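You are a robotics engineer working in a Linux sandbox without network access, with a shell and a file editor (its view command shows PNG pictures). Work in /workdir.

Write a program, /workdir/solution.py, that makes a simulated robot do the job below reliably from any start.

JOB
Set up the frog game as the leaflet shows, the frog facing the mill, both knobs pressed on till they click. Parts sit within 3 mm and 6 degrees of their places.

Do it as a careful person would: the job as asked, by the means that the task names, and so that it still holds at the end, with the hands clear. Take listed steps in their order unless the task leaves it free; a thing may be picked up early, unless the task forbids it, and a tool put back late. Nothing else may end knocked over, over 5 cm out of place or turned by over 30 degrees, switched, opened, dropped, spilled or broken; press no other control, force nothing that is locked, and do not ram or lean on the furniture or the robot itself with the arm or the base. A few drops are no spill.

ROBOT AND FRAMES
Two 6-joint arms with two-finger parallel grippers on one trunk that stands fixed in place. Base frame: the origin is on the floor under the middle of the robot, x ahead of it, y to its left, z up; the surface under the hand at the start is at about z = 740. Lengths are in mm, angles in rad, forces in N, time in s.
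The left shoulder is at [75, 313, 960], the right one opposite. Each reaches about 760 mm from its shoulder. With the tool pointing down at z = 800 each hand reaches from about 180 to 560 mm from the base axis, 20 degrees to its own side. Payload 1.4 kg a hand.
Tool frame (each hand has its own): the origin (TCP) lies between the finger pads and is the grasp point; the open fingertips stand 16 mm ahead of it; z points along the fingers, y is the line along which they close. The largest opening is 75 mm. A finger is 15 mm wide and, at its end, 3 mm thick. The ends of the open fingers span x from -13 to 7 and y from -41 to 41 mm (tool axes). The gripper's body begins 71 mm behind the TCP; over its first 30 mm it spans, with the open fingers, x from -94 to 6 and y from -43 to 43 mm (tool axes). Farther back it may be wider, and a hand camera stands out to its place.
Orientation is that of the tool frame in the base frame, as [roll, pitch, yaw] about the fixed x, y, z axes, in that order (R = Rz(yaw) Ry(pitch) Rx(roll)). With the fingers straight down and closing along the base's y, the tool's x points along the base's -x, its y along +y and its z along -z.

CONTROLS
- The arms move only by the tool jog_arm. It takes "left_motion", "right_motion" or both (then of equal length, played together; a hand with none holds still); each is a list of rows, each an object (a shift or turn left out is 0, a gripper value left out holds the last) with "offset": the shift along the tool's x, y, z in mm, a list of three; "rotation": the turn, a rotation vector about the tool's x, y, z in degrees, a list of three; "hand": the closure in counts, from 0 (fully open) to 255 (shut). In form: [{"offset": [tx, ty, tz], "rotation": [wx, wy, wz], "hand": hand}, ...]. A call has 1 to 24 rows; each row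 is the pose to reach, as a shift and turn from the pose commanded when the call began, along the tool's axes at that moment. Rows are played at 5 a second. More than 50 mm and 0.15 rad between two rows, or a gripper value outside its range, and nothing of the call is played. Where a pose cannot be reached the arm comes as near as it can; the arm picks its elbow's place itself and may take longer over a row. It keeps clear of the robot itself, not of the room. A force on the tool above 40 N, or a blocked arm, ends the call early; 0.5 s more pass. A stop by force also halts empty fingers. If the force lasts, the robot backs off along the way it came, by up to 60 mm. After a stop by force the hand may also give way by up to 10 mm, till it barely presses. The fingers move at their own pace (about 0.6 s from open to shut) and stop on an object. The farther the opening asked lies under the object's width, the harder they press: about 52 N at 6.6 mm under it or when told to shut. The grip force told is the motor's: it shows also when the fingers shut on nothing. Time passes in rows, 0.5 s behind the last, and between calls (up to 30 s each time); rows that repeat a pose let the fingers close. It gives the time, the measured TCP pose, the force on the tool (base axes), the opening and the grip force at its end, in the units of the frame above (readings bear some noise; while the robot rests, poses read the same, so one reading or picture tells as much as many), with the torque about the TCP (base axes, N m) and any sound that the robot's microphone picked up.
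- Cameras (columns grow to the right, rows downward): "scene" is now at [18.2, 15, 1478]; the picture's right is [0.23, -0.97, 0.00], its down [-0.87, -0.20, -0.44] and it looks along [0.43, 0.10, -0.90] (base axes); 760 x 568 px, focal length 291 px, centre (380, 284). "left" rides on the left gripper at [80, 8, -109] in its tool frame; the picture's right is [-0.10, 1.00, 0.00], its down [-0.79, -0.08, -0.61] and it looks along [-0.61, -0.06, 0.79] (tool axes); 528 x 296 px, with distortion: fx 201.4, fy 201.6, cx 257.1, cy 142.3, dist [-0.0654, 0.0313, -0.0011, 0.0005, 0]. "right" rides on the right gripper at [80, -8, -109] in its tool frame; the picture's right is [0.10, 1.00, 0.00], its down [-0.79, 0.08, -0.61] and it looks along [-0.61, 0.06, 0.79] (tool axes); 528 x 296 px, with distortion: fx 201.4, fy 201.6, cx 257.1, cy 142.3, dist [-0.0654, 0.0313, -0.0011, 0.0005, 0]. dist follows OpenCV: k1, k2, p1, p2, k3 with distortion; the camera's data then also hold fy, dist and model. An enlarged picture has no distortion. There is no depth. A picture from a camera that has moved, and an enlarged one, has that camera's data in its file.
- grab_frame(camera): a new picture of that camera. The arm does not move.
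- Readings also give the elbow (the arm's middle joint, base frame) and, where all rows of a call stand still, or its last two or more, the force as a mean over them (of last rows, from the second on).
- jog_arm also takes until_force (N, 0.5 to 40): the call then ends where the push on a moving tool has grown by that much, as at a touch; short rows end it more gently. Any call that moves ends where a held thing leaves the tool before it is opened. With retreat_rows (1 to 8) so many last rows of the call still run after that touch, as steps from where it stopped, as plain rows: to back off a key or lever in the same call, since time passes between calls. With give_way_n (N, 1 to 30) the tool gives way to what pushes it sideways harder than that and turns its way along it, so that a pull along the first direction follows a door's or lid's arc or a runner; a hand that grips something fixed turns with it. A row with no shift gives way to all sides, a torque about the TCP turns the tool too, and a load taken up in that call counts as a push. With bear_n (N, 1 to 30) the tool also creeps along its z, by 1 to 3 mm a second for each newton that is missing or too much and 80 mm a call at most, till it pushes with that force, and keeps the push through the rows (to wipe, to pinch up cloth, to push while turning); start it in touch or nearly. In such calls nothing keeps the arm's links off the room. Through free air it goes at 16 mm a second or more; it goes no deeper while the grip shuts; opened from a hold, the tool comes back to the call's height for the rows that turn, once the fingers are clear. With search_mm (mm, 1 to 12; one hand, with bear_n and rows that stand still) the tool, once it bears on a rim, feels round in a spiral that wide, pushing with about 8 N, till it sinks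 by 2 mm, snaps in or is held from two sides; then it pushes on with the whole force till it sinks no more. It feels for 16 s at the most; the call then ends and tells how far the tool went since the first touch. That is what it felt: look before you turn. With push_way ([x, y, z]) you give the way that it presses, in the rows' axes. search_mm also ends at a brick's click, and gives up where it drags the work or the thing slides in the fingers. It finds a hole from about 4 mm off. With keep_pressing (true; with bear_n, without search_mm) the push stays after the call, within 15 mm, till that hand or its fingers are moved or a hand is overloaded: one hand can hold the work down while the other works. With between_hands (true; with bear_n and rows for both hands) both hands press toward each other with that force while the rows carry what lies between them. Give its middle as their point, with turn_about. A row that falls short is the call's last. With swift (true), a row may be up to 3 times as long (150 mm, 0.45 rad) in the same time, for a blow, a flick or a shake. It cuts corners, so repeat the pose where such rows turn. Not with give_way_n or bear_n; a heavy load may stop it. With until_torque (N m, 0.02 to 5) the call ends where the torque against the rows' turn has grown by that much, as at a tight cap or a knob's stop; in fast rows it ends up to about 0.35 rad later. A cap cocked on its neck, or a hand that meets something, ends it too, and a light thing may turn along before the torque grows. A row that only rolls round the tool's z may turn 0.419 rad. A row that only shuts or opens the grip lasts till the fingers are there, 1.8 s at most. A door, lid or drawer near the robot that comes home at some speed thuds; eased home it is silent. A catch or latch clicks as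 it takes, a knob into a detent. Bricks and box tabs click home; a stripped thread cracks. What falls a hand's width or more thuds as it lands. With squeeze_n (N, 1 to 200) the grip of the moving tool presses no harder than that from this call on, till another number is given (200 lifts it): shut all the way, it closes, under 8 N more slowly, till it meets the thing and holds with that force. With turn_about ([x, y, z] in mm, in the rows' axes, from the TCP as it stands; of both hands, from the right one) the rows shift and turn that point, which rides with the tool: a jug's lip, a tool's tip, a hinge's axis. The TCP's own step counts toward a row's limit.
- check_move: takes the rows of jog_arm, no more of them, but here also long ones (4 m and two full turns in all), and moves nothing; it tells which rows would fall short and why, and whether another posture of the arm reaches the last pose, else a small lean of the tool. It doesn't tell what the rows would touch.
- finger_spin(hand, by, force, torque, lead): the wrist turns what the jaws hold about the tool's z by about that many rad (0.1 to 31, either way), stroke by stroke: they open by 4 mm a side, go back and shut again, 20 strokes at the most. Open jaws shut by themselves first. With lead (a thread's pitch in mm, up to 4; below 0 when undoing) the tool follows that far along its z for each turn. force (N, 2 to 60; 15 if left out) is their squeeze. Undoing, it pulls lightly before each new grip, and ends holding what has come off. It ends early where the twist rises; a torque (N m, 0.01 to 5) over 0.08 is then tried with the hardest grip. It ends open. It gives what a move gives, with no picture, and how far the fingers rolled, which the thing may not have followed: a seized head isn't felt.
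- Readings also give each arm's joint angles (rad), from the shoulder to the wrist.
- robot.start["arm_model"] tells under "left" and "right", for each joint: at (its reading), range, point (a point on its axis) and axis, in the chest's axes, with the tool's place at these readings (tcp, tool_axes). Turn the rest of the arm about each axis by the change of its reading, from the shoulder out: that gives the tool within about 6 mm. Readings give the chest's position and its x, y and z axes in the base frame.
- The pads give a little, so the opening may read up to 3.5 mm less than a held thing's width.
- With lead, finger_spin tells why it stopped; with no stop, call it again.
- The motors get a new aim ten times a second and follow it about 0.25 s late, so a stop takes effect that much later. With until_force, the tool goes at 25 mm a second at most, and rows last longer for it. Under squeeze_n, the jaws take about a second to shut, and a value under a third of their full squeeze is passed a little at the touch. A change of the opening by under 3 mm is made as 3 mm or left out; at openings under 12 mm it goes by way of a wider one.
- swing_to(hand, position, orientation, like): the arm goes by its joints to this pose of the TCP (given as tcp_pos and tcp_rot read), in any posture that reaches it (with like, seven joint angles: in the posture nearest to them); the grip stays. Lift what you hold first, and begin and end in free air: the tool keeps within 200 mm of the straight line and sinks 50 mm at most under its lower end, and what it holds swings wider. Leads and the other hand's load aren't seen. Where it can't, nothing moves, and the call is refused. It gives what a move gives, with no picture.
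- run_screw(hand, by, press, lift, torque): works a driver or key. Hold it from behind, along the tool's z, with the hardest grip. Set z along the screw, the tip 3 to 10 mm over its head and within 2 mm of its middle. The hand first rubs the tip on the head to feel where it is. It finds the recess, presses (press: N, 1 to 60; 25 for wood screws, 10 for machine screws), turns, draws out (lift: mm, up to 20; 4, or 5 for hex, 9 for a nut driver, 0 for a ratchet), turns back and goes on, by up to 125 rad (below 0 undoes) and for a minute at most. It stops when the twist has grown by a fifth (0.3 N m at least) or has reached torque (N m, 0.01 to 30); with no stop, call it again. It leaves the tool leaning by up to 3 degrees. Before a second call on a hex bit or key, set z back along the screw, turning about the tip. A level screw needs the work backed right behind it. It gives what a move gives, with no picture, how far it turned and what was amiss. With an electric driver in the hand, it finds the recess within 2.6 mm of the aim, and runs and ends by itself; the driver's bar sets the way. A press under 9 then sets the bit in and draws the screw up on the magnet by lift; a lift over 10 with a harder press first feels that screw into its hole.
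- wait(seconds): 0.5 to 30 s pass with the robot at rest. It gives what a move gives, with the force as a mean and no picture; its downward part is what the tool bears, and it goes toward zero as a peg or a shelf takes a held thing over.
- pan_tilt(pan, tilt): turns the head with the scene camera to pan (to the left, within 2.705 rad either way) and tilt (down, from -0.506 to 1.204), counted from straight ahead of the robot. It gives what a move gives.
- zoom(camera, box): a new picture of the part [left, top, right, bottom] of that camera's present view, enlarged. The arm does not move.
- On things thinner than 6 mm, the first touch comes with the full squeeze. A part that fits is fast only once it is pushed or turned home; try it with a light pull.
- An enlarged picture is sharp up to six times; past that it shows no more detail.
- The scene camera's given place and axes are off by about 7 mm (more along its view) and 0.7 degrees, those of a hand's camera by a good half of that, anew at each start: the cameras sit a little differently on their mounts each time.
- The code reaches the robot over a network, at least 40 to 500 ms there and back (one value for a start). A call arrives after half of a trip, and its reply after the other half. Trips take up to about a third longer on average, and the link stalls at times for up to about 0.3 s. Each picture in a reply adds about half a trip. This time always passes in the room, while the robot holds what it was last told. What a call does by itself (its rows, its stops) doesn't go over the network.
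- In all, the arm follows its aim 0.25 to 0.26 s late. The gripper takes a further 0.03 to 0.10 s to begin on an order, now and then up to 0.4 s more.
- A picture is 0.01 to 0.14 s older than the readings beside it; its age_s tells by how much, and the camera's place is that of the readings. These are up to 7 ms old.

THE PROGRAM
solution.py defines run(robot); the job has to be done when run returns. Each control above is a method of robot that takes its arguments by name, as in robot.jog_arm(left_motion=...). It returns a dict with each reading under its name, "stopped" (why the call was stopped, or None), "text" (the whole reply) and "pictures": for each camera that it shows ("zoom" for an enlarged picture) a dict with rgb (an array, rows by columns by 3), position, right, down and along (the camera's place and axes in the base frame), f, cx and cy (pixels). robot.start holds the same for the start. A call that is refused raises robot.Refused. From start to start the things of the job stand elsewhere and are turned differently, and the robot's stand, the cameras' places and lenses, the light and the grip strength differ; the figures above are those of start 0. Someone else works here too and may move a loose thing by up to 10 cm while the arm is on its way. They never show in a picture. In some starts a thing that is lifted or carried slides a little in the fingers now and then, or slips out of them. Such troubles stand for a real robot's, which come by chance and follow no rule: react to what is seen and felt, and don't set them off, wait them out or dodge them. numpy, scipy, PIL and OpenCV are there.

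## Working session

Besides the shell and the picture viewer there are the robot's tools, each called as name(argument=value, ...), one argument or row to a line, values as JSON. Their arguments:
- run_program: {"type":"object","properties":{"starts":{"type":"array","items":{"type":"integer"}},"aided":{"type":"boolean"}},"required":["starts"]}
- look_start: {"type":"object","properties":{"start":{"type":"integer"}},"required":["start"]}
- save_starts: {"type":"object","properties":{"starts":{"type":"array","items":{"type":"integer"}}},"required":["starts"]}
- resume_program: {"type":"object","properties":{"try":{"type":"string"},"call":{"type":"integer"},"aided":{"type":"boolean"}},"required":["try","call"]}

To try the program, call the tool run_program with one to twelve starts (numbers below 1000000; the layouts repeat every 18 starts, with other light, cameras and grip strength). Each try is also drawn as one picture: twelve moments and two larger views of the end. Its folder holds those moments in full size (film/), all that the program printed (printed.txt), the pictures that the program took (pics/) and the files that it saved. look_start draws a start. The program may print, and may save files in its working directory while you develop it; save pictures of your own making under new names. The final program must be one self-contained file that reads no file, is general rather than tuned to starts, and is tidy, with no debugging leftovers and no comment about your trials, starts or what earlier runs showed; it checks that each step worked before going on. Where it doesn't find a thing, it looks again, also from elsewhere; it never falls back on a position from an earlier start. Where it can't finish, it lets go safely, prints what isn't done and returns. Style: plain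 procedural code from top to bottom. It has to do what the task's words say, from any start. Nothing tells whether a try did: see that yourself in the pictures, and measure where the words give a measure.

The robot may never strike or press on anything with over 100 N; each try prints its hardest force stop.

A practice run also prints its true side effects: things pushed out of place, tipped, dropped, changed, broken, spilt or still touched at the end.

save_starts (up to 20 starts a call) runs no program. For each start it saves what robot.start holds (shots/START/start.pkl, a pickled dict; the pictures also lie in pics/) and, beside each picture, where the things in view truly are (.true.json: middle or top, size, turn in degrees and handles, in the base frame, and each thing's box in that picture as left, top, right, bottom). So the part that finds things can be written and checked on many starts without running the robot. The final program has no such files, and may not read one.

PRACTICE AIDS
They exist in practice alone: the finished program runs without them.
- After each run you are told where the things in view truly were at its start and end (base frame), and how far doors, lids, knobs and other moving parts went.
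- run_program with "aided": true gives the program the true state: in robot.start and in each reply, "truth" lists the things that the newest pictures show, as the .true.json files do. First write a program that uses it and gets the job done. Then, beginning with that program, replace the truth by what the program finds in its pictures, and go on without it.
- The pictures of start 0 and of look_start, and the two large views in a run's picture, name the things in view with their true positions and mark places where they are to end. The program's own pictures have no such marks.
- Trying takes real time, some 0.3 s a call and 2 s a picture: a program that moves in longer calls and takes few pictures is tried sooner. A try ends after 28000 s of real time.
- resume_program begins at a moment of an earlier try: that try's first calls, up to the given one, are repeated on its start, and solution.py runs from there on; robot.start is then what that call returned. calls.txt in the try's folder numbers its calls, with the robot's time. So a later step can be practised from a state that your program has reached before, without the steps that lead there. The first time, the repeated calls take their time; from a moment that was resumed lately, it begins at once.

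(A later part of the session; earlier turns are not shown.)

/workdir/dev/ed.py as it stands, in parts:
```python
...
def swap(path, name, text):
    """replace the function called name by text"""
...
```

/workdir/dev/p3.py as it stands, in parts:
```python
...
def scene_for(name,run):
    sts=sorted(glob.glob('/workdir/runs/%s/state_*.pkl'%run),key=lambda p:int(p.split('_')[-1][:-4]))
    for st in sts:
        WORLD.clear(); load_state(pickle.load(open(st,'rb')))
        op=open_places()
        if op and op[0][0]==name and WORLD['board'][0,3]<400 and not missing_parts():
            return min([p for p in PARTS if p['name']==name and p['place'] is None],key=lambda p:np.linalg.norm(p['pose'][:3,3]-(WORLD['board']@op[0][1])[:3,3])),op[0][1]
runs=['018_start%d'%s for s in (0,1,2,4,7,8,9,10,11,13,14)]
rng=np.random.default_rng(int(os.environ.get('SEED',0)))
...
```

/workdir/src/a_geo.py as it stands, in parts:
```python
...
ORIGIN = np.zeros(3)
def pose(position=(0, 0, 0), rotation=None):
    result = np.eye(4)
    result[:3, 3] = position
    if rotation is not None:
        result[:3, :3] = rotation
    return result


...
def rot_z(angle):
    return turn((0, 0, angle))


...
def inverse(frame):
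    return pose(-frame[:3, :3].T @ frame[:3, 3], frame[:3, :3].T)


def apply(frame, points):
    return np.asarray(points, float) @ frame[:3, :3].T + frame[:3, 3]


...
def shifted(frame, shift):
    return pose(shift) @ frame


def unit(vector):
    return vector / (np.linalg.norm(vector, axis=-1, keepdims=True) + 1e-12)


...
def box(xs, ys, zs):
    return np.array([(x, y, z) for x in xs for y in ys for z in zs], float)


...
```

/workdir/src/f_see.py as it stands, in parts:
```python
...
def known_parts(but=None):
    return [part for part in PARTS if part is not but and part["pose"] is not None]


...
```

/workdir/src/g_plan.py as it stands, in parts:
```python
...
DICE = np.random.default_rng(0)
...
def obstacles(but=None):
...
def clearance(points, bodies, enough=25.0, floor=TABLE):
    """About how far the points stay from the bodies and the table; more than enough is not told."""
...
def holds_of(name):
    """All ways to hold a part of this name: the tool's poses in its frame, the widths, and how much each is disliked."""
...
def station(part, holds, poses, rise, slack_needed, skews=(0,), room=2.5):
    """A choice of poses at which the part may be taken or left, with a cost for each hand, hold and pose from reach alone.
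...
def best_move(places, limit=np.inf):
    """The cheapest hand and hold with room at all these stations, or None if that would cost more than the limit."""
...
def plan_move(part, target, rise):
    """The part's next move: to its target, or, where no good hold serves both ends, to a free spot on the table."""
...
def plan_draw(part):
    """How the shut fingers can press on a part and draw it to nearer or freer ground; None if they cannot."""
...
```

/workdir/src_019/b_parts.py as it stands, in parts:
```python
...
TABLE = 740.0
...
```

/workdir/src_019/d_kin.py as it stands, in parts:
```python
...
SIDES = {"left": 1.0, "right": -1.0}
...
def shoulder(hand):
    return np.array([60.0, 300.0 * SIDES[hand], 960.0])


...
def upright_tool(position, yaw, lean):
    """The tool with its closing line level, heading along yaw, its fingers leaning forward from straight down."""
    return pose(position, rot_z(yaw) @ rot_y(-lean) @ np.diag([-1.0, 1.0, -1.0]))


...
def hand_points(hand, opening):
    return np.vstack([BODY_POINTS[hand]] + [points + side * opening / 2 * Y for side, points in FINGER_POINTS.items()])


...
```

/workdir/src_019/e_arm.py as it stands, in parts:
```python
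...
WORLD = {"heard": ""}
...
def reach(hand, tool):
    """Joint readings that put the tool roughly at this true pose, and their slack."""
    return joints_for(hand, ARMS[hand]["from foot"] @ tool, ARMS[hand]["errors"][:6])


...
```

```bash
cd /workdir; cat src/z_run.py dev/chaos.py dev/buildc.sh dev/p3.py
```

```text
# ---------------------------------------------------------------- the job

TRIES_FOR_A_STEP = 10


def spots_to_leave(part):
    """Lists of poses in which a held part may be left, the best list first."""
    if "panel" in part["name"] and "rack" in WORLD:
        turns = np.array([0, np.pi]) + (part["name"] == "back panel") * np.pi / 2
        slots = [WORLD["rack"] @ pose((0, y, SLOT_FLOOR)) for y in SLOTS]
        yield [slot @ pose(rotation=rot_z(angle)) for slot in slots for angle in turns
               if all(np.linalg.norm((other["pose"] - slot)[:3, 3]) > 30 for other in known_parts(part))]
    spots, kind = free_spots(part), part["kind"]
    for rests in (kind["rests"][:1], tipped_rests(kind), kind["rests"][1:]):
        yield table_poses(kind, spots, rests)
    for height in (0, 8, 20):
        yield table_poses(kind, spots, [shifted(grounded(kind, part["pose"]), height * Z)])


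def put_down(hand):
    """Leaves the held part in the rack or on a free spot of the table, upright if the hold allows."""
    part = ARMS[hand]["part"]
    lift = np.clip(TABLE + (135 if "panel" in part["name"] else 70) - corners_of(part)[:, 2].min(), 20, 100)
    move(hand, [shifted(tool_at(hand), lift * Z)], 6)
    end = next(filter(None, (landing(hand, frames, 30) for frames in spots_to_leave(part) if frames)), None)
    if not end:
        raise Setback("there is no place to put the %s down" % part["name"])
    set_down(hand, end, False)


def lower_in_place(hand):
    """The last way to get rid of the held part: lowers it onto whatever is below."""
    arm = ARMS[hand]
    part, opening = arm["part"], min(WIDEST, arm["width"] + 15)
    points = np.vstack([apply(part["pose"], part["kind"]["points"]), apply(tool_at(hand), hand_points(hand, opening))])
    depth = next(depth for depth in range(0, 1000, 2) if clearance(points - (depth + 2) * Z, obstacles(part)) < 1)
    move(hand, [shifted(tool_at(hand), -depth * Z)], 6)
    let_go(hand, {"opening": opening, "exit": 60 * Z})
    part["pose"] = None


def recover():
    """After a setback: puts down what a hand holds, and takes both hands out of the way."""
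    hands = sorted(SIDES, key=lambda hand: bool(ARMS[hand]["part"] or ARMS[hand]["leaving"]))
    for get_rid in (put_down, put_down, put_down, lower_in_place, lower_in_place):
        for hand in hands:
            arm = ARMS[hand]
            try:
                if arm["part"] and holds_something(hand):
                    get_rid(hand)
                elif arm["part"]:
                    arm["part"]["pose"] = None
                    arm.update(part=None, leaving={"opening": 10, "exit": 50 * Z})
                if arm["leaving"]:
                    back_off(hand)
                park(hand)
            except Exception as setback:
                log("SETBACK in recovery", setback, "" if isinstance(setback, Setback) else traceback.format_exc()[-600:])
                print("While clearing the hands:", setback)


def next_step(tries):
    """The next thing to do, as a name, a function and its arguments; None if there is nothing more that can be done."""
    steps = [("survey", survey, ())] * ("board" not in WORLD)
    steps += [("learn " + hand, learn_arm, (hand,)) for hand, arm in ARMS.items() if len(arm["sightings"]) < 4]
    if not steps:
        look_over()
        to_fill = [("%s at %s" % (name, place[:2, 3]), work_on, (name, place)) for name, place in open_places()]
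        steps += [("search", search, ())] * (bool(missing_parts()) and tries.get("search", 0) < TRIES_FOR_A_STEP)
        if to_fill and tries.get(to_fill[0][0], 0) < TRIES_FOR_A_STEP:
            steps += [("pull", fetch_board, ())] * bool(WORLD["board"][0, 3] > WORK_X + 25) + to_fill
        elif not board_is_home():
            steps += [("push", push_board, ())]
    return steps[0] if steps and tries.get(steps[0][0], 0) < TRIES_FOR_A_STEP else None


def set_up_game():
    tries, setbacks = {}, 0
    while setbacks < 25 and not any(arm["part"] for arm in ARMS.values()):
        try:
            step = next_step(tries)
            if not step:
                return
            name, work, arguments = step
            tries[name] = tries.get(name, 0) + 1
            log("STEP", name, tries[name])
            work(*arguments)
        except Exception as setback:
            log("SETBACK", setback, "" if isinstance(setback, Setback) else traceback.format_exc()[-600:])
            print("Setback:", setback)
            setbacks += 1
            recover()
        checkpoint()


def main(robot):
    get_ready(robot)
    set_up_game()
    undone = ["a %s is not in its place" % name for name, _ in open_places()]
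    undone += ["a knob has not clicked" for part in PARTS if part["name"] == "knob" and part["place"] is not None and not part["clicked"]]
    undone += ["the board is not back where it lay"] * ("board" in WORLD and not board_is_home())
    print("Not done: " + "; ".join(undone) if undone else "The frog game is set up.")


# ---- dev only: drop parts on purpose
CH = {"skip": [], "dropped": [], "tries": {}, "rng": None, "names": None}
plain_open, plain_travel, plain_work, plain_ready = open_places, travel, work_on, get_ready
SETS = __SETS__


def get_ready(robot):
    plain_ready(robot)
    CH["rng"] = np.random.default_rng(int(abs(robot.start["left_tcp_pos"][0] * 10 + robot.start["right_tcp_pos"][1] * 1000)) + __SEED__)
    CH["names"] = SETS[CH["rng"].integers(len(SETS))]
    log("CHAOS set", CH["names"])


def open_places():
    return [(n, p) for n, p in plain_open() if (CH["names"] is None or n in CH["names"] or "." + n in CH["names"]) and not any(p is q for q in CH["skip"])]


def work_on(name, place):
    key = name + str(place[:2, 3])
    CH["tries"][key] = CH["tries"].get(key, 0) + 1
    if CH["tries"][key] >= __MOST__:
        CH["skip"].append(place)
        log("GIVEN UP", name)
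        return
    plain_work(name, place)


def travel(hand, tool, opening=None):
    part = ARMS[hand]["part"]
    if not part or part["name"] not in CH["names"] or any(part is p for p in CH["dropped"]):
        return plain_travel(hand, tool, opening)
    CH["dropped"].append(part)
    way = route(hand, joints_at(hand, tool), ARMS[hand]["opening"])
    if not way:
        return plain_travel(hand, tool, opening)
    ARMS[hand].update(sag=np.zeros(6), watching=False)
    rows = paced(hand, way, 30)[:CH["rng"].integers(2, 10)]
    play({hand: rows})
    log("CHAOS drop", part["name"], len(rows), part["pose"][:3, 3])
    try:
        play({hand: [ARMS[hand]["aim"]] * 2}, min(WIDEST, ARMS[hand]["opening"] + 12))
        move(hand, [shifted(tool_at(hand), 30 * Z)])
    finally:
        set_fingers(hand, 0)
    raise Setback("CHAOS: the held thing left the tool")
#!/bin/sh
# buildc.sh SETS SEED MOST
cd /workdir; sh dev/build.sh; sed "s/__SETS__/$1/; s/__SEED__/$2/; s/__MOST__/$3/" dev/chaos.py >> solution.py; python -c "import ast;ast.parse(open('/workdir/solution.py').read())"
# planner coverage for fallen parts: p3.py N names...
exec(open('/workdir/dev/rp.py').read())
def log(*a): pass
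def scene_for(name,run):
    sts=sorted(glob.glob('/workdir/runs/%s/state_*.pkl'%run),key=lambda p:int(p.split('_')[-1][:-4]))
    for st in sts:
        WORLD.clear(); load_state(pickle.load(open(st,'rb')))
        op=open_places()
        if op and op[0][0]==name and WORLD['board'][0,3]<400 and not missing_parts():
            return min([p for p in PARTS if p['name']==name and p['place'] is None],key=lambda p:np.linalg.norm(p['pose'][:3,3]-(WORLD['board']@op[0][1])[:3,3])),op[0][1]
runs=['018_start%d'%s for s in (0,1,2,4,7,8,9,10,11,13,14)]
rng=np.random.default_rng(int(os.environ.get('SEED',0)))
for name in sys.argv[2:]:
    res=[];t=time.time()
    for n in range(int(sys.argv[1])):
        got=scene_for(name,runs[n%len(runs)])
        if not got: continue
        part,place=got; rests=part['kind']['rests']; k=1+n%(len(rests)-1) if len(rests)>1 else 0
        home=part['pose'][:3,3].copy(); bodies=obstacles(part)
        for _ in range(200):
            f=pose(np.r_[home[:2]+rng.normal(size=2)*50,TABLE],rot_z(rng.uniform(-3.14,3.14)))@rests[k]
            if clearance(apply(f,part['kind']['points']),bodies,25,0)>8: break
        part['pose']=f; m=apply(f,part['kind']['hull']['middle']); dist=min(np.linalg.norm((m-shoulder(h))[:2]) for h in SIDES); out=''
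        for mv in range(6):
            plan=plan_move(part,WORLD['board']@place,FITTINGS.get(name,(0,35))[1])
            if not plan:
                t1=time.time(); d=plan_draw(part)
                if not d: out+='X'; break
                out+='d(%.0fs) '%(time.time()-t1); part['pose']=shifted(part['pose'],d['way']); continue
            out+='%s%.0f '%('F' if plan['final'] else 'm',plan['cost'])
            if plan['final']: break
            part['pose']=plan['ends'][1]['frame']
        res.append((k,int(dist),out.strip()))
    print(name,'rests',[r[2,:3].round(1).tolist() for r in rests],'%.0fs'%(time.time()-t),'ok %d/%d'%(sum('F' in r[2] for r in res),len(res)))
    print('   ',' | '.join('r%d %d %s'%r for r in sorted(res)),flush=True)
```

```bash
cd /workdir; cat src/b_parts.py; cat src/e_arm.py
```

```text
# ---------------------------------------------------------------- the game's parts

TABLE = 740.0
BOARD_HEIGHT = 34.0
BOARD_HALF = (122.0, 162.0)
POST_X, POST_Y, FROG_X, MILL_X, HOLE_X, HOLE_Y = 102.0, 142.0, 44.0, -58.0, -40.0, 86.0
TALL, SHORT, POST_DEPTH = 98.0, 58.0, 16.0
SLOTS, SLOT_FLOOR = (-50.0, 0.0, 50.0), 5.0  # of the rack that the panels stand in


def board_shape():
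    """The board, its origin in the middle of its top, x toward its back. Its edges are the rims of that top."""
    shape = solid([box((-BOARD_HALF[0], BOARD_HALF[0]), (-BOARD_HALF[1], BOARD_HALF[1]), (-BOARD_HEIGHT, 0))], 6)
    square = np.array([(1, 1), (-1, 1), (-1, -1), (1, -1)])
    angles = np.arange(24) * np.pi / 12
    rims = [(square * BOARD_HALF)[::-1], square * (26.7, 22.7) + (FROG_X, 0), square * (22.7, 32.7) + (MILL_X, 0)]
    rims += [square * 12.6 + corner * (POST_X, POST_Y) for corner in square]
    rims += [square * (9.7, 6.7) + (HOLE_X, y + leg) for y in (-HOLE_Y, HOLE_Y) for leg in (-26, 26)]
    rims += [np.c_[np.cos(angles), np.sin(angles)] * radius + (x, y)
             for x, radius in ((45, 19.2), (HOLE_X, 17.2)) for y in (-HOLE_Y, HOLE_Y)]
    edges = []
    for rim in rims:
        for a, b in zip(rim, np.roll(rim, -1, axis=0)):
            length, along = np.linalg.norm(b - a), unit(b - a)
            count = max(1, int(length / (6 if length > 100 else 2.5)))
            edges += [np.r_[a + (b - a) * (n + 0.5) / count, 0, along, 0, Z, -along[1], along[0], 0] for n in range(count)]
    shape.update(edges=np.array(edges), colour="pale", holes={"pieces": [prism(rim, 2, [0]) for rim in rims[1:]]})
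    return shape


def resting_poses(shapes, twins, weight_at):
    """The poses in which a part can rest on the level z = 0, the upright one first."""
    hull = ConvexHull(np.vstack([shape["corners"] for shape in shapes]))
    rests = [pose((0, 0, -hull.min_bound[2]))]
    for plane in face_planes(hull):
        if not any(rest[2, :3] @ twin[:3, :3] @ plane[:3] < -0.95 for rest in rests for twin in twins):
            rest = pose((0, 0, -plane[3]), rotation_onto(plane[:3], -Z))
            corners, weight = apply(rest, hull.points), apply(rest, weight_at)
            stand = ConvexHull(corners[corners[:, 2] < 0.5, :2], qhull_options="QJ").equations
            if (stand[:, :2] @ weight[:2] + stand[:, 2]).max() < -0.1 * weight[2]:
                rests.append(rest)
    return rests


def kind_of(shapes, places, grips, turns=1, foot=None, hull=None, twins=None):
    """A kind of part.

    places: where its origin belongs, in the board's frame. grips: (point, closing line, width, dislike).
    turns or twins: the turns that leave it unchanged. foot: half the size of all that goes into the board,
    and the size of one leg of it.
    """
    twins = twins or [pose(rotation=rot_z(2 * np.pi * k / turns)) for k in range(turns)]
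    hull = hull or shapes[0]
    return {"shapes": shapes, "hull": hull, "colour": shapes[0]["colour"], "twins": twins, "foot": foot,
            "places": [pose(place) for place in places], "grips": grips,
            "points": np.vstack([hull["edges"][:, :3], hull["skin"][:, :3]]),
            "rests": resting_poses(shapes, twins, hull["skin"][:, :3].mean(axis=0))}


def frog_kind():
    ring = lathe([(3.7, 0)], sides=8)
    hip, knee, ankle = ring + (-10.3, 14.3, 32), ring + (-15.4, 17.9, 21), ring + (-17.5, 16.9, 11)
    trunk = [ellipsoid((2.8, 0, 27.4), (24.7, 19.8, 16.7), 0.37, 16), ellipsoid((-11.9, 0, 53), (14.7, 18.9, 6.5), 0.54, 16),
             ellipsoid((-17.7, 0, 35.4), (17.6, 19.2, 4.7), 0.06, 16)]
    pairs = [ellipsoid((-8.2, 11.1, 58.5), (5.5, 5.5, 5.5), sides=10), ellipsoid((13.7, 16.5, 18.5), (13.2, 6.4, 9.2), sides=12),
             ellipsoid((-20.9, 16.2, 12.7), (5.9, 5.6, 2.7), sides=10), np.vstack([hip, knee]), np.vstack([knee, ankle])]
    base = box((-26, 26), (-22, 22), (0, 11))
    shapes = [solid(trunk + [piece for pair in pairs for piece in mirrored(pair)], 2, "green", True), solid([base], 1.5),
              solid([ellipsoid((-15.9, 0, 43.6), (11, 15.4, 8.3), sides=12)], 2, "red", True)]
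    outline = [(26, 11), (26, 34), (-6, 65), (-25, 62), (-35, 35), (-26, 11)]
    grips = [((0, 0, 31), Y, 39, 0), ((-8, 0, 38), Y, 39, 0.6), ((-12, 0, 50), Y, 38, 3), ((0, 0, 8), X, 52, 5),
             ((-4.5, 0, 34), X, 61, 6), ((-7, 0, 32), Z, 64, 7)]
    return kind_of(shapes, [(FROG_X, 0, -9)], grips, foot=((26, 22), (52, 44)), hull=solid([base, prism(outline, 1, (-20, 20))], 3))


def mill_kind():
    stem = prism([(-10.9, 12), (10.9, 12), (9.5, 31), (-9.5, 31)], 1, (24, 30))
    prong = prism([(3.7, 31), (9.5, 31), (8.4, 46), (6.1, 46), (3.7, 41.6)], 1, (24, 30))
    pieces = [box((-22, 22), (-32, 32), (0, 12))] + mirrored(stem) + [p for half in mirrored(prong, 0) for p in mirrored(half)]
    shapes = [solid(pieces, 1.5, "red"), solid([box((-15, 15), (-21, 21), (12, 12.2))], 1.5)]
    grips = [((0, 0, 28), Y, 60, 0), ((0, 0, 36), Y, 60, 0.4), ((0, 27, 30), Y, 6, 1.5), ((0, 27, 32), X, 19, 2.5),
             ((0, 0, 13), X, 44, 2)]
    return kind_of(shapes, [(MILL_X, 0, -9)], grips, 2, ((22, 32), (44, 64)))


def wheel_kind():
    plates = [box((-17.2, 17.2), (-21, 21), (-1.7, 1.7)) @ rot_y(angle) for angle in (np.pi / 4, -np.pi / 4)]
    axle = lathe([(2.5, -33), (2.5, 33)], 1, 12)
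    twins = [pose(rotation=rot_z(flip) @ rot_y(k * np.pi / 2)) for flip in (0, np.pi) for k in range(4)]
    grips = [((0, 0, 6), X, 27, 0), ((0, 0, 8), Y, 42, 3)]
    return kind_of([solid(plates, 1.5, "yellow"), solid([axle], 1.5, "dark", True)], [(MILL_X, 0, 24.5)], grips, twins=twins,
                   hull=solid([box((-13.4, 13.4), (-21, 21), (-13.4, 13.4)), axle], 2))


def bridge_kind():
    angles = np.linspace(0, np.pi, 17)
    arch = [prism([(r * np.cos(a), 22 + r * np.sin(a)) for r in (20, 32) for a in ends], 0, (-9, 9))
            for ends in zip(angles, angles[1:])]
    grips = [((0, 0, 47), X, 18, 0), ((0, 15, 43), X, 18, 0.4), ((0, 0, 24), Y, 64, 2), ((0, 26, 21), Y, 12, 3),
             ((0, 0, 31), Y, 64, 5), ((0, 0, 48), Z, 12, 4), ((0, 18.4, 40.4), unit(Y + Z), 12, 4)]
    return kind_of([solid(arch + mirrored(box((-9, 9), (20, 32), (0, 22))), 2, "blue")],
                   [(HOLE_X, y, -9) for y in (HOLE_Y, -HOLE_Y)], grips, 2, ((9, 32), (18, 12)))


def post_kind(height, x):
    bar = np.vstack([box((3.5, 12), (3.5, 12), (0, height - 2.2)), box((4.9, 12), (4.9, 12), [height])])
    core = box((-6.1, 6.1), (-6.1, 6.1), (0, height))
    pegs = [lathe([(4, height), (4, height + 9.5), (3.2, height + 11)], sides=16)] if x > 0 else []
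    shapes = [solid([core] + [p for half in mirrored(bar, 0) for p in mirrored(half)], 2, "brown")]
    shapes += [solid([peg], 1, "pale", True) for peg in pegs]
    grips = [((0, 0, z), Y, 24, abs(z - 42) / 60) for z in np.arange(height - 8, 29, -12.0)] + [((0, 0, height / 4), Y, 24, 2)]
    grips += [((0, 0, height / 2), Z, height, 4)] * (x < 0)
    return kind_of(shapes, [(x, y, -POST_DEPTH) for y in (-POST_Y, POST_Y)], grips, 4, ((12, 12), (24, 24)),
                   solid([box((-12, 12), (-12, 12), (0, height))] + pegs, 3))


def back_panel_kind():
    """Its writing is on the side toward -x."""
    top = [(y, 94 - 16 * (y / 135) ** 2) for y in np.linspace(-135, 135, 13)]
    grips = [((0, y, z), X, 6, (y / 70) ** 2 + (75 - z) / 30) for y in (-105, -80, -55, -30, 0, 30, 55, 80, 105) for z in (72, 58)]
    return kind_of([solid([prism([(-135, 0), (135, 0)] + top, 0, (-3, 3))], 3, "green")], [(POST_X, 0, 0)], grips)


def side_panel_kind():
    outline = [(-95, 0), (95, 0), (95, 78), (77, 78), (-95, 38)]
    grips = [((x, 0, 46 + 0.23 * x), Y, 6, ((x - 10) / 60) ** 2) for x in (-60, -40, -20, 0, 20, 40)]
    return kind_of([solid([prism(outline, 1, (-3, 3))], 3, "green")], [(0, y, 0) for y in (-POST_Y, POST_Y)], grips)


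def knob_kind():
    pieces = [lathe([(12, 0), (12, 12)]), lathe([(12, 12), (13.5, 18.7), (9.3, 26.5), (5, 28.5), (1, 29)])]
    grips = [((0, 0, 18), Y, 27, 0), ((0, 0, 24), Y, 27, 2), ((0, 0, 14.5), Z, 29, 4)]
    return kind_of([solid(pieces, 1.5, "red", True)], [(POST_X, y, TALL - POST_DEPTH) for y in (POST_Y, -POST_Y)], grips, 24,
                   hull=solid([lathe([(12, 0), (13.6, 19), (8, 29)], sides=12)], 3))


BOARD = board_shape()
RACK = solid([box((x - 12, x + 12), (-78, 78), (0, 27)) for x in (-60, 60)], 4)
KINDS = {"frog": frog_kind(), "mill": mill_kind(), "wheel": wheel_kind(), "bridge": bridge_kind(),
         "tall post": post_kind(TALL, POST_X), "short post": post_kind(SHORT, -POST_X),
         "back panel": back_panel_kind(), "side panel": side_panel_kind(), "knob": knob_kind()}

# ---------------------------------------------------------------- moving the arms

STIFFNESS = np.array([280.0, 290.0, 180.0, 11.5, 9.5, 11.0])  # of the joints, N m / rad
PLAY = 0.0025  # the first joint's link trails its motor by this much, either way
WORLD = {"heard": ""}
ARMS = {hand: {"errors": ERROR_MEAN, "doubt": np.diag(ERROR_SIZE ** 2), "sightings": [], "sag": np.zeros(6), "pan": 0.0, "lead": 0.0,
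               "part": None, "leaving": None, "watching": False} for hand in SIDES}


class Setback(Exception):
    """A step did not work; the text says why."""


def note_joints(hand, read):
    """Notes the joints' angles at a pose as the motors tell it, allowing for the first joint's play."""
    arm = ARMS[hand]
    arm["read"], arm["joints"] = read, joints_for(hand, read)[0]
    arm["pan"] = arm["joints"][0] = np.clip(arm["pan"], arm["joints"][0] - PLAY, arm["joints"][0] + PLAY)


def take_readings(reply):
    for hand, arm in ARMS.items():
        if hand + "_tcp_pos" in reply:
            note_joints(hand, pose(reply[hand + "_tcp_pos"], Rotation.from_euler("xyz", reply[hand + "_tcp_rot"]).as_matrix()))
            arm["opening"], arm["force"] = reply[hand + "_grip_width"], np.array(reply[hand + "_wrist_force"])
            if arm["part"]:
                arm["part"]["pose"] = tool_at(hand) @ arm["hold"]
    return reply


def tool_at(hand, joints=None):
    """The tool's true pose at these joint readings, or at the present ones."""
    joints = ARMS[hand]["joints"] if joints is None else joints
    return erring_tool(hand, joints, ARMS[hand]["errors"], gravity_torques(hand, joints))


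def reach(hand, tool):
    """Joint readings that put the tool roughly at this true pose, and their slack."""
    return joints_for(hand, ARMS[hand]["from foot"] @ tool, ARMS[hand]["errors"][:6])


def joints_at(hand, tool):
    """Joint readings that put the tool at this true pose."""
    rough = joints = reach(hand, tool)[0]
    for _ in range(2):
        joints = rough - np.r_[0, ARMS[hand]["errors"][6:10] * gravity_torques(hand, joints), 0]
    return joints


def pushing(hand, tool, force=(0, 0, 0), point=None):
    """The joint aims with which the tool rests at a true pose while it pushes with a force at a point (or the TCP)."""
    joints, force = joints_at(hand, tool), np.asarray(force, float)
    wrench = np.r_[force, np.cross(np.zeros(3) if point is None else point - tool[:3, 3], force)]
    return joints + ARMS[hand]["sag"] + joint_rates(hand, joints).T @ wrench / 1000 / STIFFNESS


def hold_still(hand):
    """Names the arm's aim outright, since rows only count from the last aim."""
    arm = ARMS[hand]
    arm.update({"aim": arm["joints"], "motor aim": arm["read"], "lead": joints_for(hand, arm["read"])[0][0] - arm["pan"]})
    try:
        take_readings(WORLD["robot"].swing_to(hand=hand, position=arm["read"][:3, 3].tolist(),
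                                              orientation=Rotation.from_matrix(arm["read"][:3, :3]).as_euler("xyz").tolist()))
    except WORLD["robot"].Refused as refusal:
        log("REFUSED", refusal)
        pass


def paced(hand, way, step):
    """Joint aims along a way from the arm's present aim, so close that the tool moves a step at most between two."""
    corners = np.array([ARMS[hand]["aim"]] + list(way))
    fine = np.vstack([corners[:1]] + [np.linspace(a, b, 2 + int(np.abs(b - a).max() / 0.05))[1:] for a, b in zip(corners, corners[1:])])
    tools = [arm_chain(hand, joints)[1] for joints in fine]
    twists = np.array([twist_between(a, b) for a, b in zip(tools, tools[1:])])
    lengths = np.maximum(np.linalg.norm(twists[:, :3], axis=1) / step, np.linalg.norm(twists[:, 3:], axis=1) / min(0.125, step / 220))
    marks = np.r_[0, np.cumsum(lengths + 1e-6)]
    stops = np.linspace(0, marks[-1], int(np.ceil(marks[-1])) + 1)[1:]
    return list(np.column_stack([np.interp(stops, marks, column) for column in fine.T]))


def rows_for(hand, aims, opening):
    """The rows of one call for these joint aims; the first joint's motor leads by the play."""
    arm, rows = ARMS[hand], []
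    from_start = inverse(arm["motor aim"])
    for aim in aims:
        arm["lead"] = np.clip(arm["lead"] + 6 * (aim[0] - arm["aim"][0]), -PLAY, PLAY)
        arm["aim"], arm["motor aim"] = aim, arm_chain(hand, aim + arm["lead"] * np.eye(6)[0])[1]
        arm["pan"] = np.clip(arm["pan"], aim[0] - 3 * PLAY, aim[0] + 3 * PLAY)
        step = from_start @ arm["motor aim"]
        rows.append({"offset": step[:3, 3].tolist(), "rotation": np.degrees(turn_vector(step)).tolist()})
        if opening is not None:
            rows[-1]["hand"] = int(np.clip((WIDEST - opening) / 0.294, 0, 255))
    return rows


def play(aims, opening=None):
    """Plays lists of joint aims, one for each hand named, as rows; a stop is a setback."""
    count = max(len(rows) for rows in aims.values())
    for first in range(0, count, 24):
        motions = {hand + "_motion": rows_for(hand, (rows + rows[-1:] * count)[first:min(count, first + 24)], opening)
                   for hand, rows in aims.items()}
        try:
            reply = take_readings(WORLD["robot"].jog_arm(**motions))
        except WORLD["robot"].Refused as refusal:
            reply = {"stopped": refusal, "text": ""}
        WORLD["heard"] += str(reply.get("heard") or "")
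        if reply.get("heard"): log("HEARD", reply["heard"])
        for hand in aims:
            if reply["stopped"] or hand + " hand out of reach" in reply["text"]:
                hold_still(hand)
        if reply["stopped"]:
            raise Setback("the arm stopped: %s" % reply["stopped"])
        if "out of reach" in reply["text"] and first + 24 < count:
            raise Setback("the arm fell short")


def straight(hand, tools, start=None):
    """The joint aims that take the tool in straight lines through these true poses."""
    way = []
    for a, b in zip([tool_at(hand) if start is None else start] + tools, tools):
        twist = twist_between(a, b)
        count = 1 + int(max(np.linalg.norm(twist[:3]) / 12, np.linalg.norm(twist[3:]) / 0.1))
        way += [pushing(hand, motion(twist * k / count, a[:3, 3]) @ a) for k in range(1, count + 1)]
    return way


def move(hand, tools, step=14.0, opening=None):
    play({hand: paced(hand, straight(hand, tools), step)}, opening)


def settle(hand, tool, within=1.2, points=((0, 0, 0), (0, 0, -60)), tries=4):
    """Makes up for the arm's sag till these points of the tool rest that near to where a true pose has them."""
    arm, wanted = ARMS[hand], joints_at(hand, tool)
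    for k in range(tries + 1):
        miss = np.linalg.norm(apply(tool_at(hand), points) - apply(tool, points), axis=1).max()
        if miss < within or k == tries:
            log("  settled", k, miss)
            return
        aim = arm["aim"] + (0.9 if miss > 3 else 0.6) * (wanted - arm["joints"])
        arm["sag"] = np.clip(aim - wanted, -0.08, 0.08)
        play({hand: paced(hand, [wanted + arm["sag"]], 8)})


def set_fingers(hand, opening):
    play({hand: [ARMS[hand]["aim"]] * 2}, opening)
```

```bash
cd /workdir; cat > dev/p4.py <<'E'
exec(open('/workdir/dev/p3.py').read().split("for name in sys.argv")[0])
name='tall post'
keep=[]
for n in range(20):
    got=scene_for(name,runs[n%len(runs)])
    if not got: continue
    part,place=got; rests=part['kind']['rests']; k=1+n%(len(rests)-1)
    home=part['pose'][:3,3].copy(); bodies=obstacles(part)
    for _ in range(200):
        f=pose(np.r_[home[:2]+rng.normal(size=2)*50,TABLE],rot_z(rng.uniform(-3.14,3.14)))@rests[k]
        if clearance(apply(f,part['kind']['points']),bodies,25,0)>8: break
    part['pose']=f; m=apply(f,part['kind']['hull']['middle']); dist=min(np.linalg.norm((m-shoulder(h))[:2]) for h in SIDES)
    if dist>620:
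        pm=plan_move(part,WORLD['board']@place,35)
        d=None if pm else plan_draw(part)
        print(n,runs[n%len(runs)],'home',home.round(),'mid',m.round(),int(dist),'axis',f[:3,2].round(1),'move' if pm else 'draw %s'%(d['way'].round(),) if d else 'X', 'room',round(clearance(apply(f,part['kind']['points']),bodies,50,0)))
E
SEED=0 python dev/p4.py
```

```text
1 018_start1 home [743. 307. 740.] mid [734. 277. 752.] 674 axis [1. 0. 0.] X room 25
2 018_start2 home [611. 345. 740.] mid [685. 407. 752.] 633 axis [1.  0.2 0. ] move room 30
3 018_start4 home [775. 354. 740.] mid [811. 277. 752.] 751 axis [-0.6 -0.8  0. ] X room 50
5 018_start8 home [723. 303. 740.] mid [730. 365. 752.] 673 axis [-0.4  0.9  0. ] X room 33
9 018_start13 home [627. 362. 740.] mid [670. 469. 752.] 632 axis [-0.7  0.7  0. ] move room 33
10 018_start14 home [617. 366. 740.] mid [729. 322. 752.] 669 axis [ 0.2 -1.   0. ] X room 31
12 018_start1 home [743. 307. 740.] mid [739. 328. 752.] 679 axis [ 0.9 -0.4  0. ] X room 16
13 018_start2 home [611. 345. 740.] mid [706. 391. 752.] 652 axis [ 1.  -0.2  0. ] draw [-89. -13.   0.] room 29
14 018_start4 home [775. 354. 740.] mid [820. 412. 752.] 768 axis [0.1 1.  0. ] X room 50
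16 018_start8 home [723. 303. 740.] mid [766. 289. 752.] 705 axis [0.9 0.5 0. ] X room 41
```

```bash
cd /workdir; sed -n 1,137p src/d_kin.py
```

```text
# ---------------------------------------------------------------- the arms' geometry

SIDES = {"left": 1.0, "right": -1.0}
OTHER = {"left": "right", "right": "left"}
UPPER_ARM, FOREARM, FOREARM_BEND = 264.0, np.hypot(245, 60), np.arctan2(60, 245)
WRIST_LINK, TOOL_LENGTH, TOOL_OFFSET = 74.0, 166.3, 44.0
JOINT_LOW = np.array([-2.58, -1.535, 0.035, -1.535, -1.535, -2.059])
JOINT_HIGH = np.array([2.58, 2.059, 3.054, 1.535, 1.535, 2.059])
LEVEL_TOOL = np.array([[0, 0, 1.0], [0, 1, 0], [-1, 0, 0]])
# An arm's errors: 6 joint offsets, the flex of 4 joints under gravity, and twists of its foot and of its camera's mount.
ERROR_MEAN = np.r_[np.zeros(6), -0.001, -0.003, -0.004, -0.018, 0, 0, 0, 0, -0.016, 0, np.zeros(6)]
ERROR_SIZE = np.r_[0.008, 0.012, 0.016, 0.035, 0.02, 0.016, 0.0015, 0.002, 0.0025, 0.009,
                   12, 7, 4, 0.005, 0.006, 0.012, 2.5, 2.5, 2.5, 0.007, 0.007, 0.007]


def shoulder(hand):
    return np.array([60.0, 300.0 * SIDES[hand], 960.0])


def joints_for(hand, tool, offsets=0.0):
    """Joint angles for one tool pose or many, and the slack to the nearest limit of reach or joint (about mm)."""
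    x, y, z = np.moveaxis(tool[..., :3, 3] - TOOL_LENGTH * tool[..., :3, 2] - TOOL_OFFSET * tool[..., :3, 0] - shoulder(hand), -1, 0)
    pan = np.arctan2(y, x)
    ahead = np.cos(pan) * tool[..., 0, 2] + np.sin(pan) * tool[..., 1, 2]
    across = np.cos(pan)[..., None] * tool[..., 1, :3] - np.sin(pan)[..., None] * tool[..., 0, :3]
    pitch = np.arctan2(-tool[..., 2, 2], ahead)
    out, up = np.hypot(x, y) - 20 - WRIST_LINK * np.cos(pitch), z + WRIST_LINK * np.sin(pitch)
    span = np.hypot(out, up)
    bend = np.arccos(np.clip((span ** 2 - UPPER_ARM ** 2 - FOREARM ** 2) / (2 * UPPER_ARM * FOREARM), -1, 1))
    lift = np.arctan2(out, up) - np.arctan2(FOREARM * np.sin(bend), UPPER_ARM + FOREARM * np.cos(bend))
    elbow = bend + FOREARM_BEND
    joints = np.stack([pan, lift, elbow, pitch + np.pi / 2 - lift - elbow, np.arcsin(np.clip(across[..., 2], -1, 1)),
                       np.arctan2(across[..., 0], across[..., 1])], axis=-1) - offsets
    return joints, np.minimum(UPPER_ARM + FOREARM - span, 150 * np.minimum(joints - JOINT_LOW, JOINT_HIGH - joints).min(axis=-1))


def arm_chain(hand, joints):
    """The places of the shoulder, elbow, and both wrist joints, and the tool's pose."""
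    pan, lift, elbow, pitch, yaw, roll = joints
    slopes = np.array([np.pi / 2, lift, lift + elbow - FOREARM_BEND, lift + elbow + pitch])
    links = np.c_[np.sin(slopes) * np.cos(pan), np.sin(slopes) * np.sin(pan), np.cos(slopes)]
    points = shoulder(hand) + np.cumsum(links * np.array([[20], [UPPER_ARM], [FOREARM], [WRIST_LINK]]), axis=0)
    axes = rot_z(pan) @ rot_y(slopes[3] - np.pi / 2) @ rot_z(yaw) @ rot_x(roll) @ LEVEL_TOOL
    return points, pose(points[3] + TOOL_LENGTH * axes[:, 2] + TOOL_OFFSET * axes[:, 0], axes)


def joint_rates(hand, joints):
    """The tool's twist for each joint's turn (6 x 6)."""
    points, tool = arm_chain(hand, joints)
    across = rot_z(joints[0])[:, 1]
    axes = np.array([Z, across, across, across, np.cross(unit(points[3] - points[2]), across), tool[:3, 2]])
    on_axes = np.vstack([shoulder(hand), points, points[3]])
    return np.vstack([np.cross(axes, tool[:3, 3] - on_axes).T, axes.T])


def gravity_torques(hand, joints):
    """The torque (N m) that holds the arm's weight at the four joints from the shoulder to the wrist."""
    points, tool = arm_chain(hand, joints)
    middles = np.vstack([(points[:3] + points[1:]) / 2, points[3] + 45 * tool[:3, 2]])
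    weights = 0.00981 * np.array([1.4, 1.0, 0.45, 1.1])
    across = np.array([-np.sin(joints[0]), np.cos(joints[0]), 0])
    axes = np.array([across, across, across, np.cross(unit(points[3] - points[2]), across)])
    levers = np.array([weights[k:] @ (middles[k:] - points[k]) for k in range(4)])
    return axes[:, 0] * levers[:, 1] - axes[:, 1] * levers[:, 0]


def joint_errors(errors, torques):
    return errors[:6] + np.r_[0, errors[6:10] * torques, 0]


def erring_tool(hand, joints, errors, torques):
    """Where the tool truly is at these joint readings, given the arm's errors."""
    return motion(errors[10:16], shoulder(hand)) @ arm_chain(hand, joints + joint_errors(errors, torques))[1]


def twist_between(start, end):
    """The twist about the start's origin that takes one pose to the other."""
    return np.r_[end[:3, 3] - start[:3, 3], turn_vector(end[:3, :3] @ start[:3, :3].T)]


def upright_tool(position, yaw, lean):
    """The tool with its closing line level, heading along yaw, its fingers leaning forward from straight down."""
    return pose(position, rot_z(yaw) @ rot_y(-lean) @ np.diag([-1.0, 1.0, -1.0]))


def finger_shape(side, spacing):
    """A finger in the tool's axes with the jaws shut; each cut is (z, back x, inner y, outer y)."""
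    cuts = [(16, -3.5, 0, 2.6), (-10, -27, 0.9, 7.4), (-36, -50, 1.8, 16.5), (-55, -90, 2.5, 23.5), (-70, -92, 3, 24)]
    slices = [box((back, 7), (side * inner, side * outer), [z]) for z, back, inner, outer in cuts]
    return solid([np.vstack(pair) for pair in zip(slices, slices[1:])], spacing)


def outer_points(shape):
    return np.vstack([shape["corners"], shape["edges"][:, :3], shape["skin"][:, :3]])


FINGERS = {side: finger_shape(side, 1.5) for side in (1, -1)}
FINGER_POINTS = {side: outer_points(finger_shape(side, 5)) for side in (1, -1)}
HAND_BODY = solid([box((-96, 8), (-45, 45), (-94, -68)), lathe([(32, -94), (32, -200)], sides=8) + (-TOOL_OFFSET, 0, 0),
                   box((-94, -70), (-16, 16), (-114, -94))], 9)
HAND_CAMERAS = {hand: solid([box((-20, 80), (4 * side, 12 * side), (-130, -120)),
                             apply(pose((88, 8 * side, -121), rot_y(-0.66)), box((-12, 12), (-13, 13), (-12, 12)))], 5)
                for hand, side in SIDES.items()}
BODY_POINTS = {hand: np.vstack([outer_points(HAND_BODY), outer_points(HAND_CAMERAS[hand])]) for hand in SIDES}
LINKS = [solid([lathe([(radius, -30), (radius, length + 30)], sides=8)], 20)
         for radius, length in ((55, UPPER_ARM), (62, FOREARM), (42, WRIST_LINK))]
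ROBOT_PLATE = (solid([box((-200, 171), (-430, 430), (TABLE, 910))], 50), np.eye(4))
LENS = np.array([80.0, 0.0, -109.0])
PAD = np.array([-2.0, 0.0, 4.0])
WIDEST = 75.0


def fingers_at(tool, opening):
    return [(shape, tool @ pose((0, side * opening / 2, 0))) for side, shape in FINGERS.items()]


def hand_points(hand, opening):
    return np.vstack([BODY_POINTS[hand]] + [points + side * opening / 2 * Y for side, points in FINGER_POINTS.items()])


def links_at(hand, joints):
    points = arm_chain(hand, joints)[0]
    across = rot_z(joints[0])[:, 1]
    return [(link, pose(a, np.column_stack([np.cross(across, unit(b - a)), across, unit(b - a)])))
            for link, a, b in zip(LINKS, points, points[1:])]


def spine(hand, joints):
    """Points along the middle of the arm, from its shoulder to the back of its hand."""
    points, tool = arm_chain(hand, joints)
    corners = np.vstack([points, apply(tool, (-TOOL_OFFSET, 0, -80))])
    return np.linspace(corners[:-1], corners[1:], 8).reshape(-1, 3)


def elbow_room(own, other):
    """How much farther than needed one arm's spine stays from the other's and from the head's mast."""
    return min(np.linalg.norm(own[:, None] - other, axis=2).min() - 140, np.linalg.norm(own[:, :2], axis=1).min() - 110)
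```

```bash
cd /workdir; cat > dev/p5.py <<'E'
exec(open('/workdir/dev/p3.py').read().split("for name in sys.argv")[0])
scene_for('tall post','018_start1')
f=hand_points('left',0)
for roll in (0,0.5,1,1.57,2.2,3.14,-1,-1.57):
    row=[]
    for lean in (0,0.3,0.5,0.7,0.8,0.9,1.0,1.1,1.2,1.3,1.4):
        tool=upright_tool(ORIGIN,0,lean)@pose(rotation=rot_z(roll))
        tips=apply(tool,box((-3.5,7),(-2.6,2.6),[16])); low=tips[tips[:,2]<tips[:,2].min()+.5].mean(0)
        best=0
        for d in range(500,800,5):
            t=shifted(tool,np.array([shoulder('left')[0]+d,313,764])-low)
            if reach('left',t)[1]>4: best=d
        row.append('%d/%3d'%(best,apply(t,f)[:,2].min()-740))
    print('%5.2f'%roll,' '.join(row))
print(shoulder('left'))
E
python dev/p5.py
```

```text
 0.00 0/ 24 535/ 24 590/ 24 640/ 24 660/ 24 685/ 24 700/ 16 720/  0 730/-16 740/-33 750/-48
 0.50 0/ 24 540/ 24 595/ 24 645/ 24 665/ 24 685/ 24 705/ 24 720/  9 730/ -6 740/-22 745/-38
 1.00 0/ 24 555/ 24 610/ 24 655/ 24 675/ 24 695/ 24 710/ 24 725/ 24 735/ 20 740/  8 745/ -6
 1.57 510/ 24 585/ 23 630/ 23 675/ 23 695/ 23 710/ 23 725/ 23 735/ 23 740/ 14 745/  5 740/ -3
 2.20 0/ 24 0/ 24 0/ 24 0/ 24 0/ 18 0/  6 0/ -5 0/-16 0/-28 0/-39 0/-49
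 3.14 0/ 24 0/ 23 0/ 23 0/ 22 0/ 11 0/  0 0/-10 0/-20 0/-31 0/-42 0/-52
-1.00 0/ 24 555/ 24 605/ 24 655/ 24 675/ 24 695/ 24 710/ 24 725/ 24 735/ 10 740/ -4 745/-19
-1.57 510/ 24 585/ 23 630/ 23 675/ 23 695/ 23 710/ 23 725/ 23 735/ 23 740/ 14 745/  5 740/ -3
[ 60. 300. 960.]
```

```bash
cd /workdir; cat dev/drops.py | head -30; python dev/drops.py 2>&1 | cut -c1-220 | head -40
```

```text
import glob,re
for f in sorted(glob.glob('/workdir/runs/*/log.txt')):
    d=f[:-8]
    L=open(f).read().split('\n')
    try: T={int(l.split()[0]):l for l in open(d+'/calls.txt') if l.split()[0].isdigit()}
    except Exception: continue
    g=None;name=None
    for l in L:
        w=l.split()
        if len(w)>2 and w[1]=='PLAN': name=' '.join(w[2:5])
        if len(w)>2 and w[1]=='grasp': g=int(w[0])
        if ('TEXT' in l and 'left the tool' in l) or 'is not in the hand' in l:
            k=int(w[0]); print(d.split('/')[-1],name,'grasp call',g,'drop call',k,T.get(g,'').strip()[:30],'|',T.get(k,'').strip()[:30], re.findall(r'row \d+',l))
016_start12 bridge right 11.83 grasp call 355 drop call 359 355 554.0 s jog_arm | 359 560.9 s jog_arm ['row 12']
016_start12 short post left grasp call 606 drop call 610 606 949.1 s jog_arm | 610 954.5 s jog_arm ['row 5']
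016_start16 side panel left grasp call 554 drop call 558 554 663.7 s jog_arm | 558 668.3 s jog_arm ['row 7']
018_start9 side panel left grasp call 675 drop call 676 675 829.9 s jog_arm | 676 831.5 s jog_arm []
018_start9 side panel left grasp call 691 drop call 692 691 848.6 s jog_arm | 692 850.7 s jog_arm ['row 6']
019_start17 tall post left grasp call 310 drop call 314 310 392.6 s jog_arm | 314 396.4 s jog_arm ['row 4']
019_start21 short post left grasp call 457 drop call 461 457 793.7 s jog_arm | 461 799.5 s jog_arm ['row 6']
019_start21 back panel left grasp call 567 drop call 571 567 972.2 s jog_arm | 571 977.9 s jog_arm ['row 4']
019_start26 knob right 4.87 grasp call 802 drop call 806 802 983.2 s jog_arm | 806 988.4 s jog_arm ['row 7']
019_start30 short post left grasp call 448 drop call 452 448 684.7 s jog_arm | 452 690.7 s jog_arm ['row 8']
019_start34 bridge right 8.85 grasp call 279 drop call 283 279 392.4 s jog_arm | 283 397.4 s jog_arm ['row 7']
```

```bash
cd /workdir; cat >> dev/p4.py <<'E'
        if not pm and not d:
            print('     ',[(p['name'],p['pose'][:2,3].round().tolist()) for p in known_parts(part) if p['place'] is None and np.linalg.norm(p['pose'][:2,3]-m[:2])<230], 'leaflet',round(clearance(apply(f,part['kind']['points']),[(WORLD['leaflet'],np.eye(4))],200,0)))
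E
SEED=0 python dev/p4.py; sed -n '/^def open_places/,/^def /p' src/*.py
```

```text
1 018_start1 home [743. 307. 740.] mid [734. 277. 752.] 674 axis [1. 0. 0.] X room 25
      [('tall post', [615.0, 436.0]), ('back panel', [543.0, 318.0]), ('side panel', [543.0, 218.0]), ('side panel', [543.0, 268.0])] leaflet 101
2 018_start2 home [611. 345. 740.] mid [685. 407. 752.] 633 axis [1.  0.2 0. ] move room 30
3 018_start4 home [775. 354. 740.] mid [811. 277. 752.] 751 axis [-0.6 -0.8  0. ] X room 50
      [] leaflet 116
5 018_start8 home [723. 303. 740.] mid [730. 365. 752.] 673 axis [-0.4  0.9  0. ] X room 33
      [('tall post', [657.0, 374.0]), ('back panel', [536.0, 315.0]), ('side panel', [537.0, 264.0])] leaflet 108
9 018_start13 home [627. 362. 740.] mid [670. 469. 752.] 632 axis [-0.7  0.7  0. ] move room 33
10 018_start14 home [617. 366. 740.] mid [729. 322. 752.] 669 axis [ 0.2 -1.   0. ] X room 31
      [('tall post', [679.0, 413.0]), ('short post', [721.0, 437.0]), ('back panel', [548.0, 307.0]), ('side panel', [548.0, 207.0]), ('side panel', [547.0, 257.0])] leaflet 135
12 018_start1 home [743. 307. 740.] mid [739. 328. 752.] 679 axis [ 0.9 -0.4  0. ] X room 16
      [('tall post', [615.0, 436.0]), ('back panel', [543.0, 318.0]), ('side panel', [543.0, 218.0]), ('side panel', [543.0, 268.0])] leaflet 134
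13 018_start2 home [611. 345. 740.] mid [706. 391. 752.] 652 axis [ 1.  -0.2  0. ] draw [-89. -13.   0.] room 29
14 018_start4 home [775. 354. 740.] mid [820. 412. 752.] 768 axis [0.1 1.  0. ] X room 50
      [] leaflet 200
16 018_start8 home [723. 303. 740.] mid [766. 289. 752.] 705 axis [0.9 0.5 0. ] X room 41
      [('tall post', [657.0, 374.0])] leaflet 56
def open_places():
    return [(name, place) for name, kind in KINDS.items() for place in kind["places"] if not any(part["place"] is place for part in PARTS)]


def find_parts(view, manners=("upright", "lying")):
```

```bash
cd /workdir; cat > /tmp/e.py <<'E'
exec(open('dev/ed.py').read())
swap('g_plan','plan_draw','''def touches_on(part, hand, bodies):
    """Tool poses, the most upright first, in which the shut fingers' tips rest on the part's top with room for the hand."""
    skin = part["kind"]["shapes"][0]["skin"]
    tops = apply(part["pose"], skin[:, :3])[skin[:, 3:] @ part["pose"][2, :3] > 0.7]
    tops = tops[tops[:, 2] > tops[:, 2].max() - 4]
    tops = [tops[np.linalg.norm(tops - top, axis=1) < 14].mean(axis=0) for top in tops[::1 + len(tops) // 12]]
    middle, fingers, options = np.mean(tops, axis=0), hand_points(hand, 0), []
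    bearing = np.arctan2(*(middle - shoulder(hand))[1::-1])
    for aside, lean, roll in box(np.linspace(-1, 1, 9), np.linspace(0.2, 1.3, 12), np.linspace(-1.6, 1.6, 5)):
        tool = upright_tool(ORIGIN, bearing + aside, lean) @ pose(rotation=rot_z(roll))
        tips = apply(tool, box((-3.5, 7), (-2.6, 2.6), [16]))
        tools = np.array([shifted(tool, top - tips[tips[:, 2] < tips[:, 2].min() + 0.5].mean(axis=0)) for top in tops])
        able = np.minimum(reach(hand, tools)[1], reach(hand, pose(40 * Z) @ tools)[1]) > 4
        options += [(4 * lean + abs(roll) + 2 * abs(aside) + np.linalg.norm(tool[:3, 3] - middle) / 15, tool) for tool in tools[able]]
    tools = (tool for _, tool in sorted(options, key=lambda option: option[0]))
    return list(itertools.islice((tool for tool in tools if clearance(apply(tool, fingers), bodies, 6) > 4), 60))


def plan_draw(part):
    """How the shut fingers can press on a part and draw it to where it can be taken, or at least nearer; None if they cannot."""
    points, middle = apply(part["pose"], part["kind"]["points"]), apply(part["pose"], part["kind"]["hull"]["middle"])
    hand, bodies, ways, plans = "left" if middle[1] > 0 else "right", obstacles(part), [], []
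    out, fingers, touches = (middle - shoulder(hand)) * (1, 1, 0), hand_points(hand, 0), touches_on(part, hand, bodies)
    for angle, length, _ in box(np.radians(np.arange(0, 360, 15)), (40, 70, 110, 150), [0]):
        way = length * rot_z(angle) @ unit(out)
        rooms = [clearance(points + share * way, bodies, 50, 0) for share in np.linspace(0, 1, 7)]
        if min(rooms[1:]) > min(8, rooms[0]) and 230 < (middle + way)[0] and abs((middle + way)[1]) < 580:
            ways.append((abs(np.linalg.norm(out + way) - 380) / 3 - rooms[-1] + length / 12 + DICE.uniform(0, 8), way))
    for _, way in sorted(ways, key=lambda option: option[0]):
        for touch in touches:
            tools = np.array([shifted(touch, shift) for shift in (way, way + 40 * Z, way / 3, 2 * way / 3, 40 * Z)])
            if reach(hand, tools)[1].min() > 4 and all(clearance(apply(tool, fingers), bodies, 6) > 3 for tool in tools):
                plans.append({"hand": hand, "hold": inverse(part["pose"]) @ shifted(touch, 4 * Z), "way": way,
                              "ends": [{"frame": part["pose"], "opening": 0, "exit": 36 * Z}]})
                if best_move([station(part, holds_of(part["name"]), [shifted(part["pose"], way)], 30, 20)]):
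                    return plans[-1]
                break
    return plans[0] if plans else None
''')
E
python /tmp/e.py; head -20 src/a_geo.py; cat dev/ed.py; SEED=0 timeout 550 python dev/p3.py 20 "tall post"
```

```text
import functools

import cv2
import numpy as np
from scipy.spatial import ConvexHull
from scipy.spatial.transform import Rotation

# ---------------------------------------------------------------- poses (4 x 4, mm)

X, Y, Z = np.eye(3)
ORIGIN = np.zeros(3)


def pose(position=(0, 0, 0), rotation=None):
    result = np.eye(4)
    result[:3, 3] = position
    if rotation is not None:
        result[:3, :3] = rotation
    return result

def sub(path, old, new, count=1):
    path='/workdir/src/'+path
    s=open(path).read()
    assert s.count(old)>=1, (path, old)
    open(path,'w').write(s.replace(old,new) if count==0 else s.replace(old,new,count))
def swap(path, name, text):
    """replace the function called name by text"""
    import re
    path='/workdir/src/'+path
    s=open(path).read()
    a=s.index('def %s('%name)
    m=re.search(r'\n\n\n(?=\S)|\n\n(?=# ---)',s[a:])
    b=a+m.start() if m else len(s.rstrip('\n'))
    open(path,'w').write(s[:a]+text.strip('\n')+s[b:])
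tall post rests [[0.0, 0.0, 1.0], [1.0, 0.0, 0.0]] 38s ok 11/18
    r1 470 m12 F5 | r1 478 m14 F4 | r1 493 m13 F4 | r1 496 F16 | r1 510 m12 F4 | r1 577 m16 F8 | r1 586 m11 F8 | r1 598 m13 F8 | r1 632 F15 | r1 633 m17 F7 | r1 652 d(0s) m11 F7 | r1 669 X | r1 673 X | r1 674 X | r1 679 X | r1 705 X | r1 751 X | r1 768 XTraceback (most recent call last):
  File "/tmp/e.py", line 2, in <module>
    swap('g_plan','plan_draw','''def touches_on(part, hand, bodies):
    ~~~~^^^^^^^^^^^^^^^^^^^^^^^^^^^^^^^^^^^^^^^^^^^^^^^^^^^^^^^^^^^^
        """Tool poses, the most upright first, in which the shut fingers' tips rest on the part's top with room for the hand."""
        ^^^^^^^^^^^^^^^^^^^^^^^^^^^^^^^^^^^^^^^^^^^^^^^^^^^^^^^^^^^^^^^^^^^^^^^^^^^^^^^^^^^^^^^^^^^^^^^^^^^^^^^^^^^^^^^^^^^^^^^^
    ...<35 lines>...
        return plans[0] if plans else None
        ^^^^^^^^^^^^^^^^^^^^^^^^^^^^^^^^^^
    ''')
    ^^^^
  File "<string>", line 10, in swap
FileNotFoundError: [Errno 2] No such file or directory: '/workdir/src/g_plan'
```

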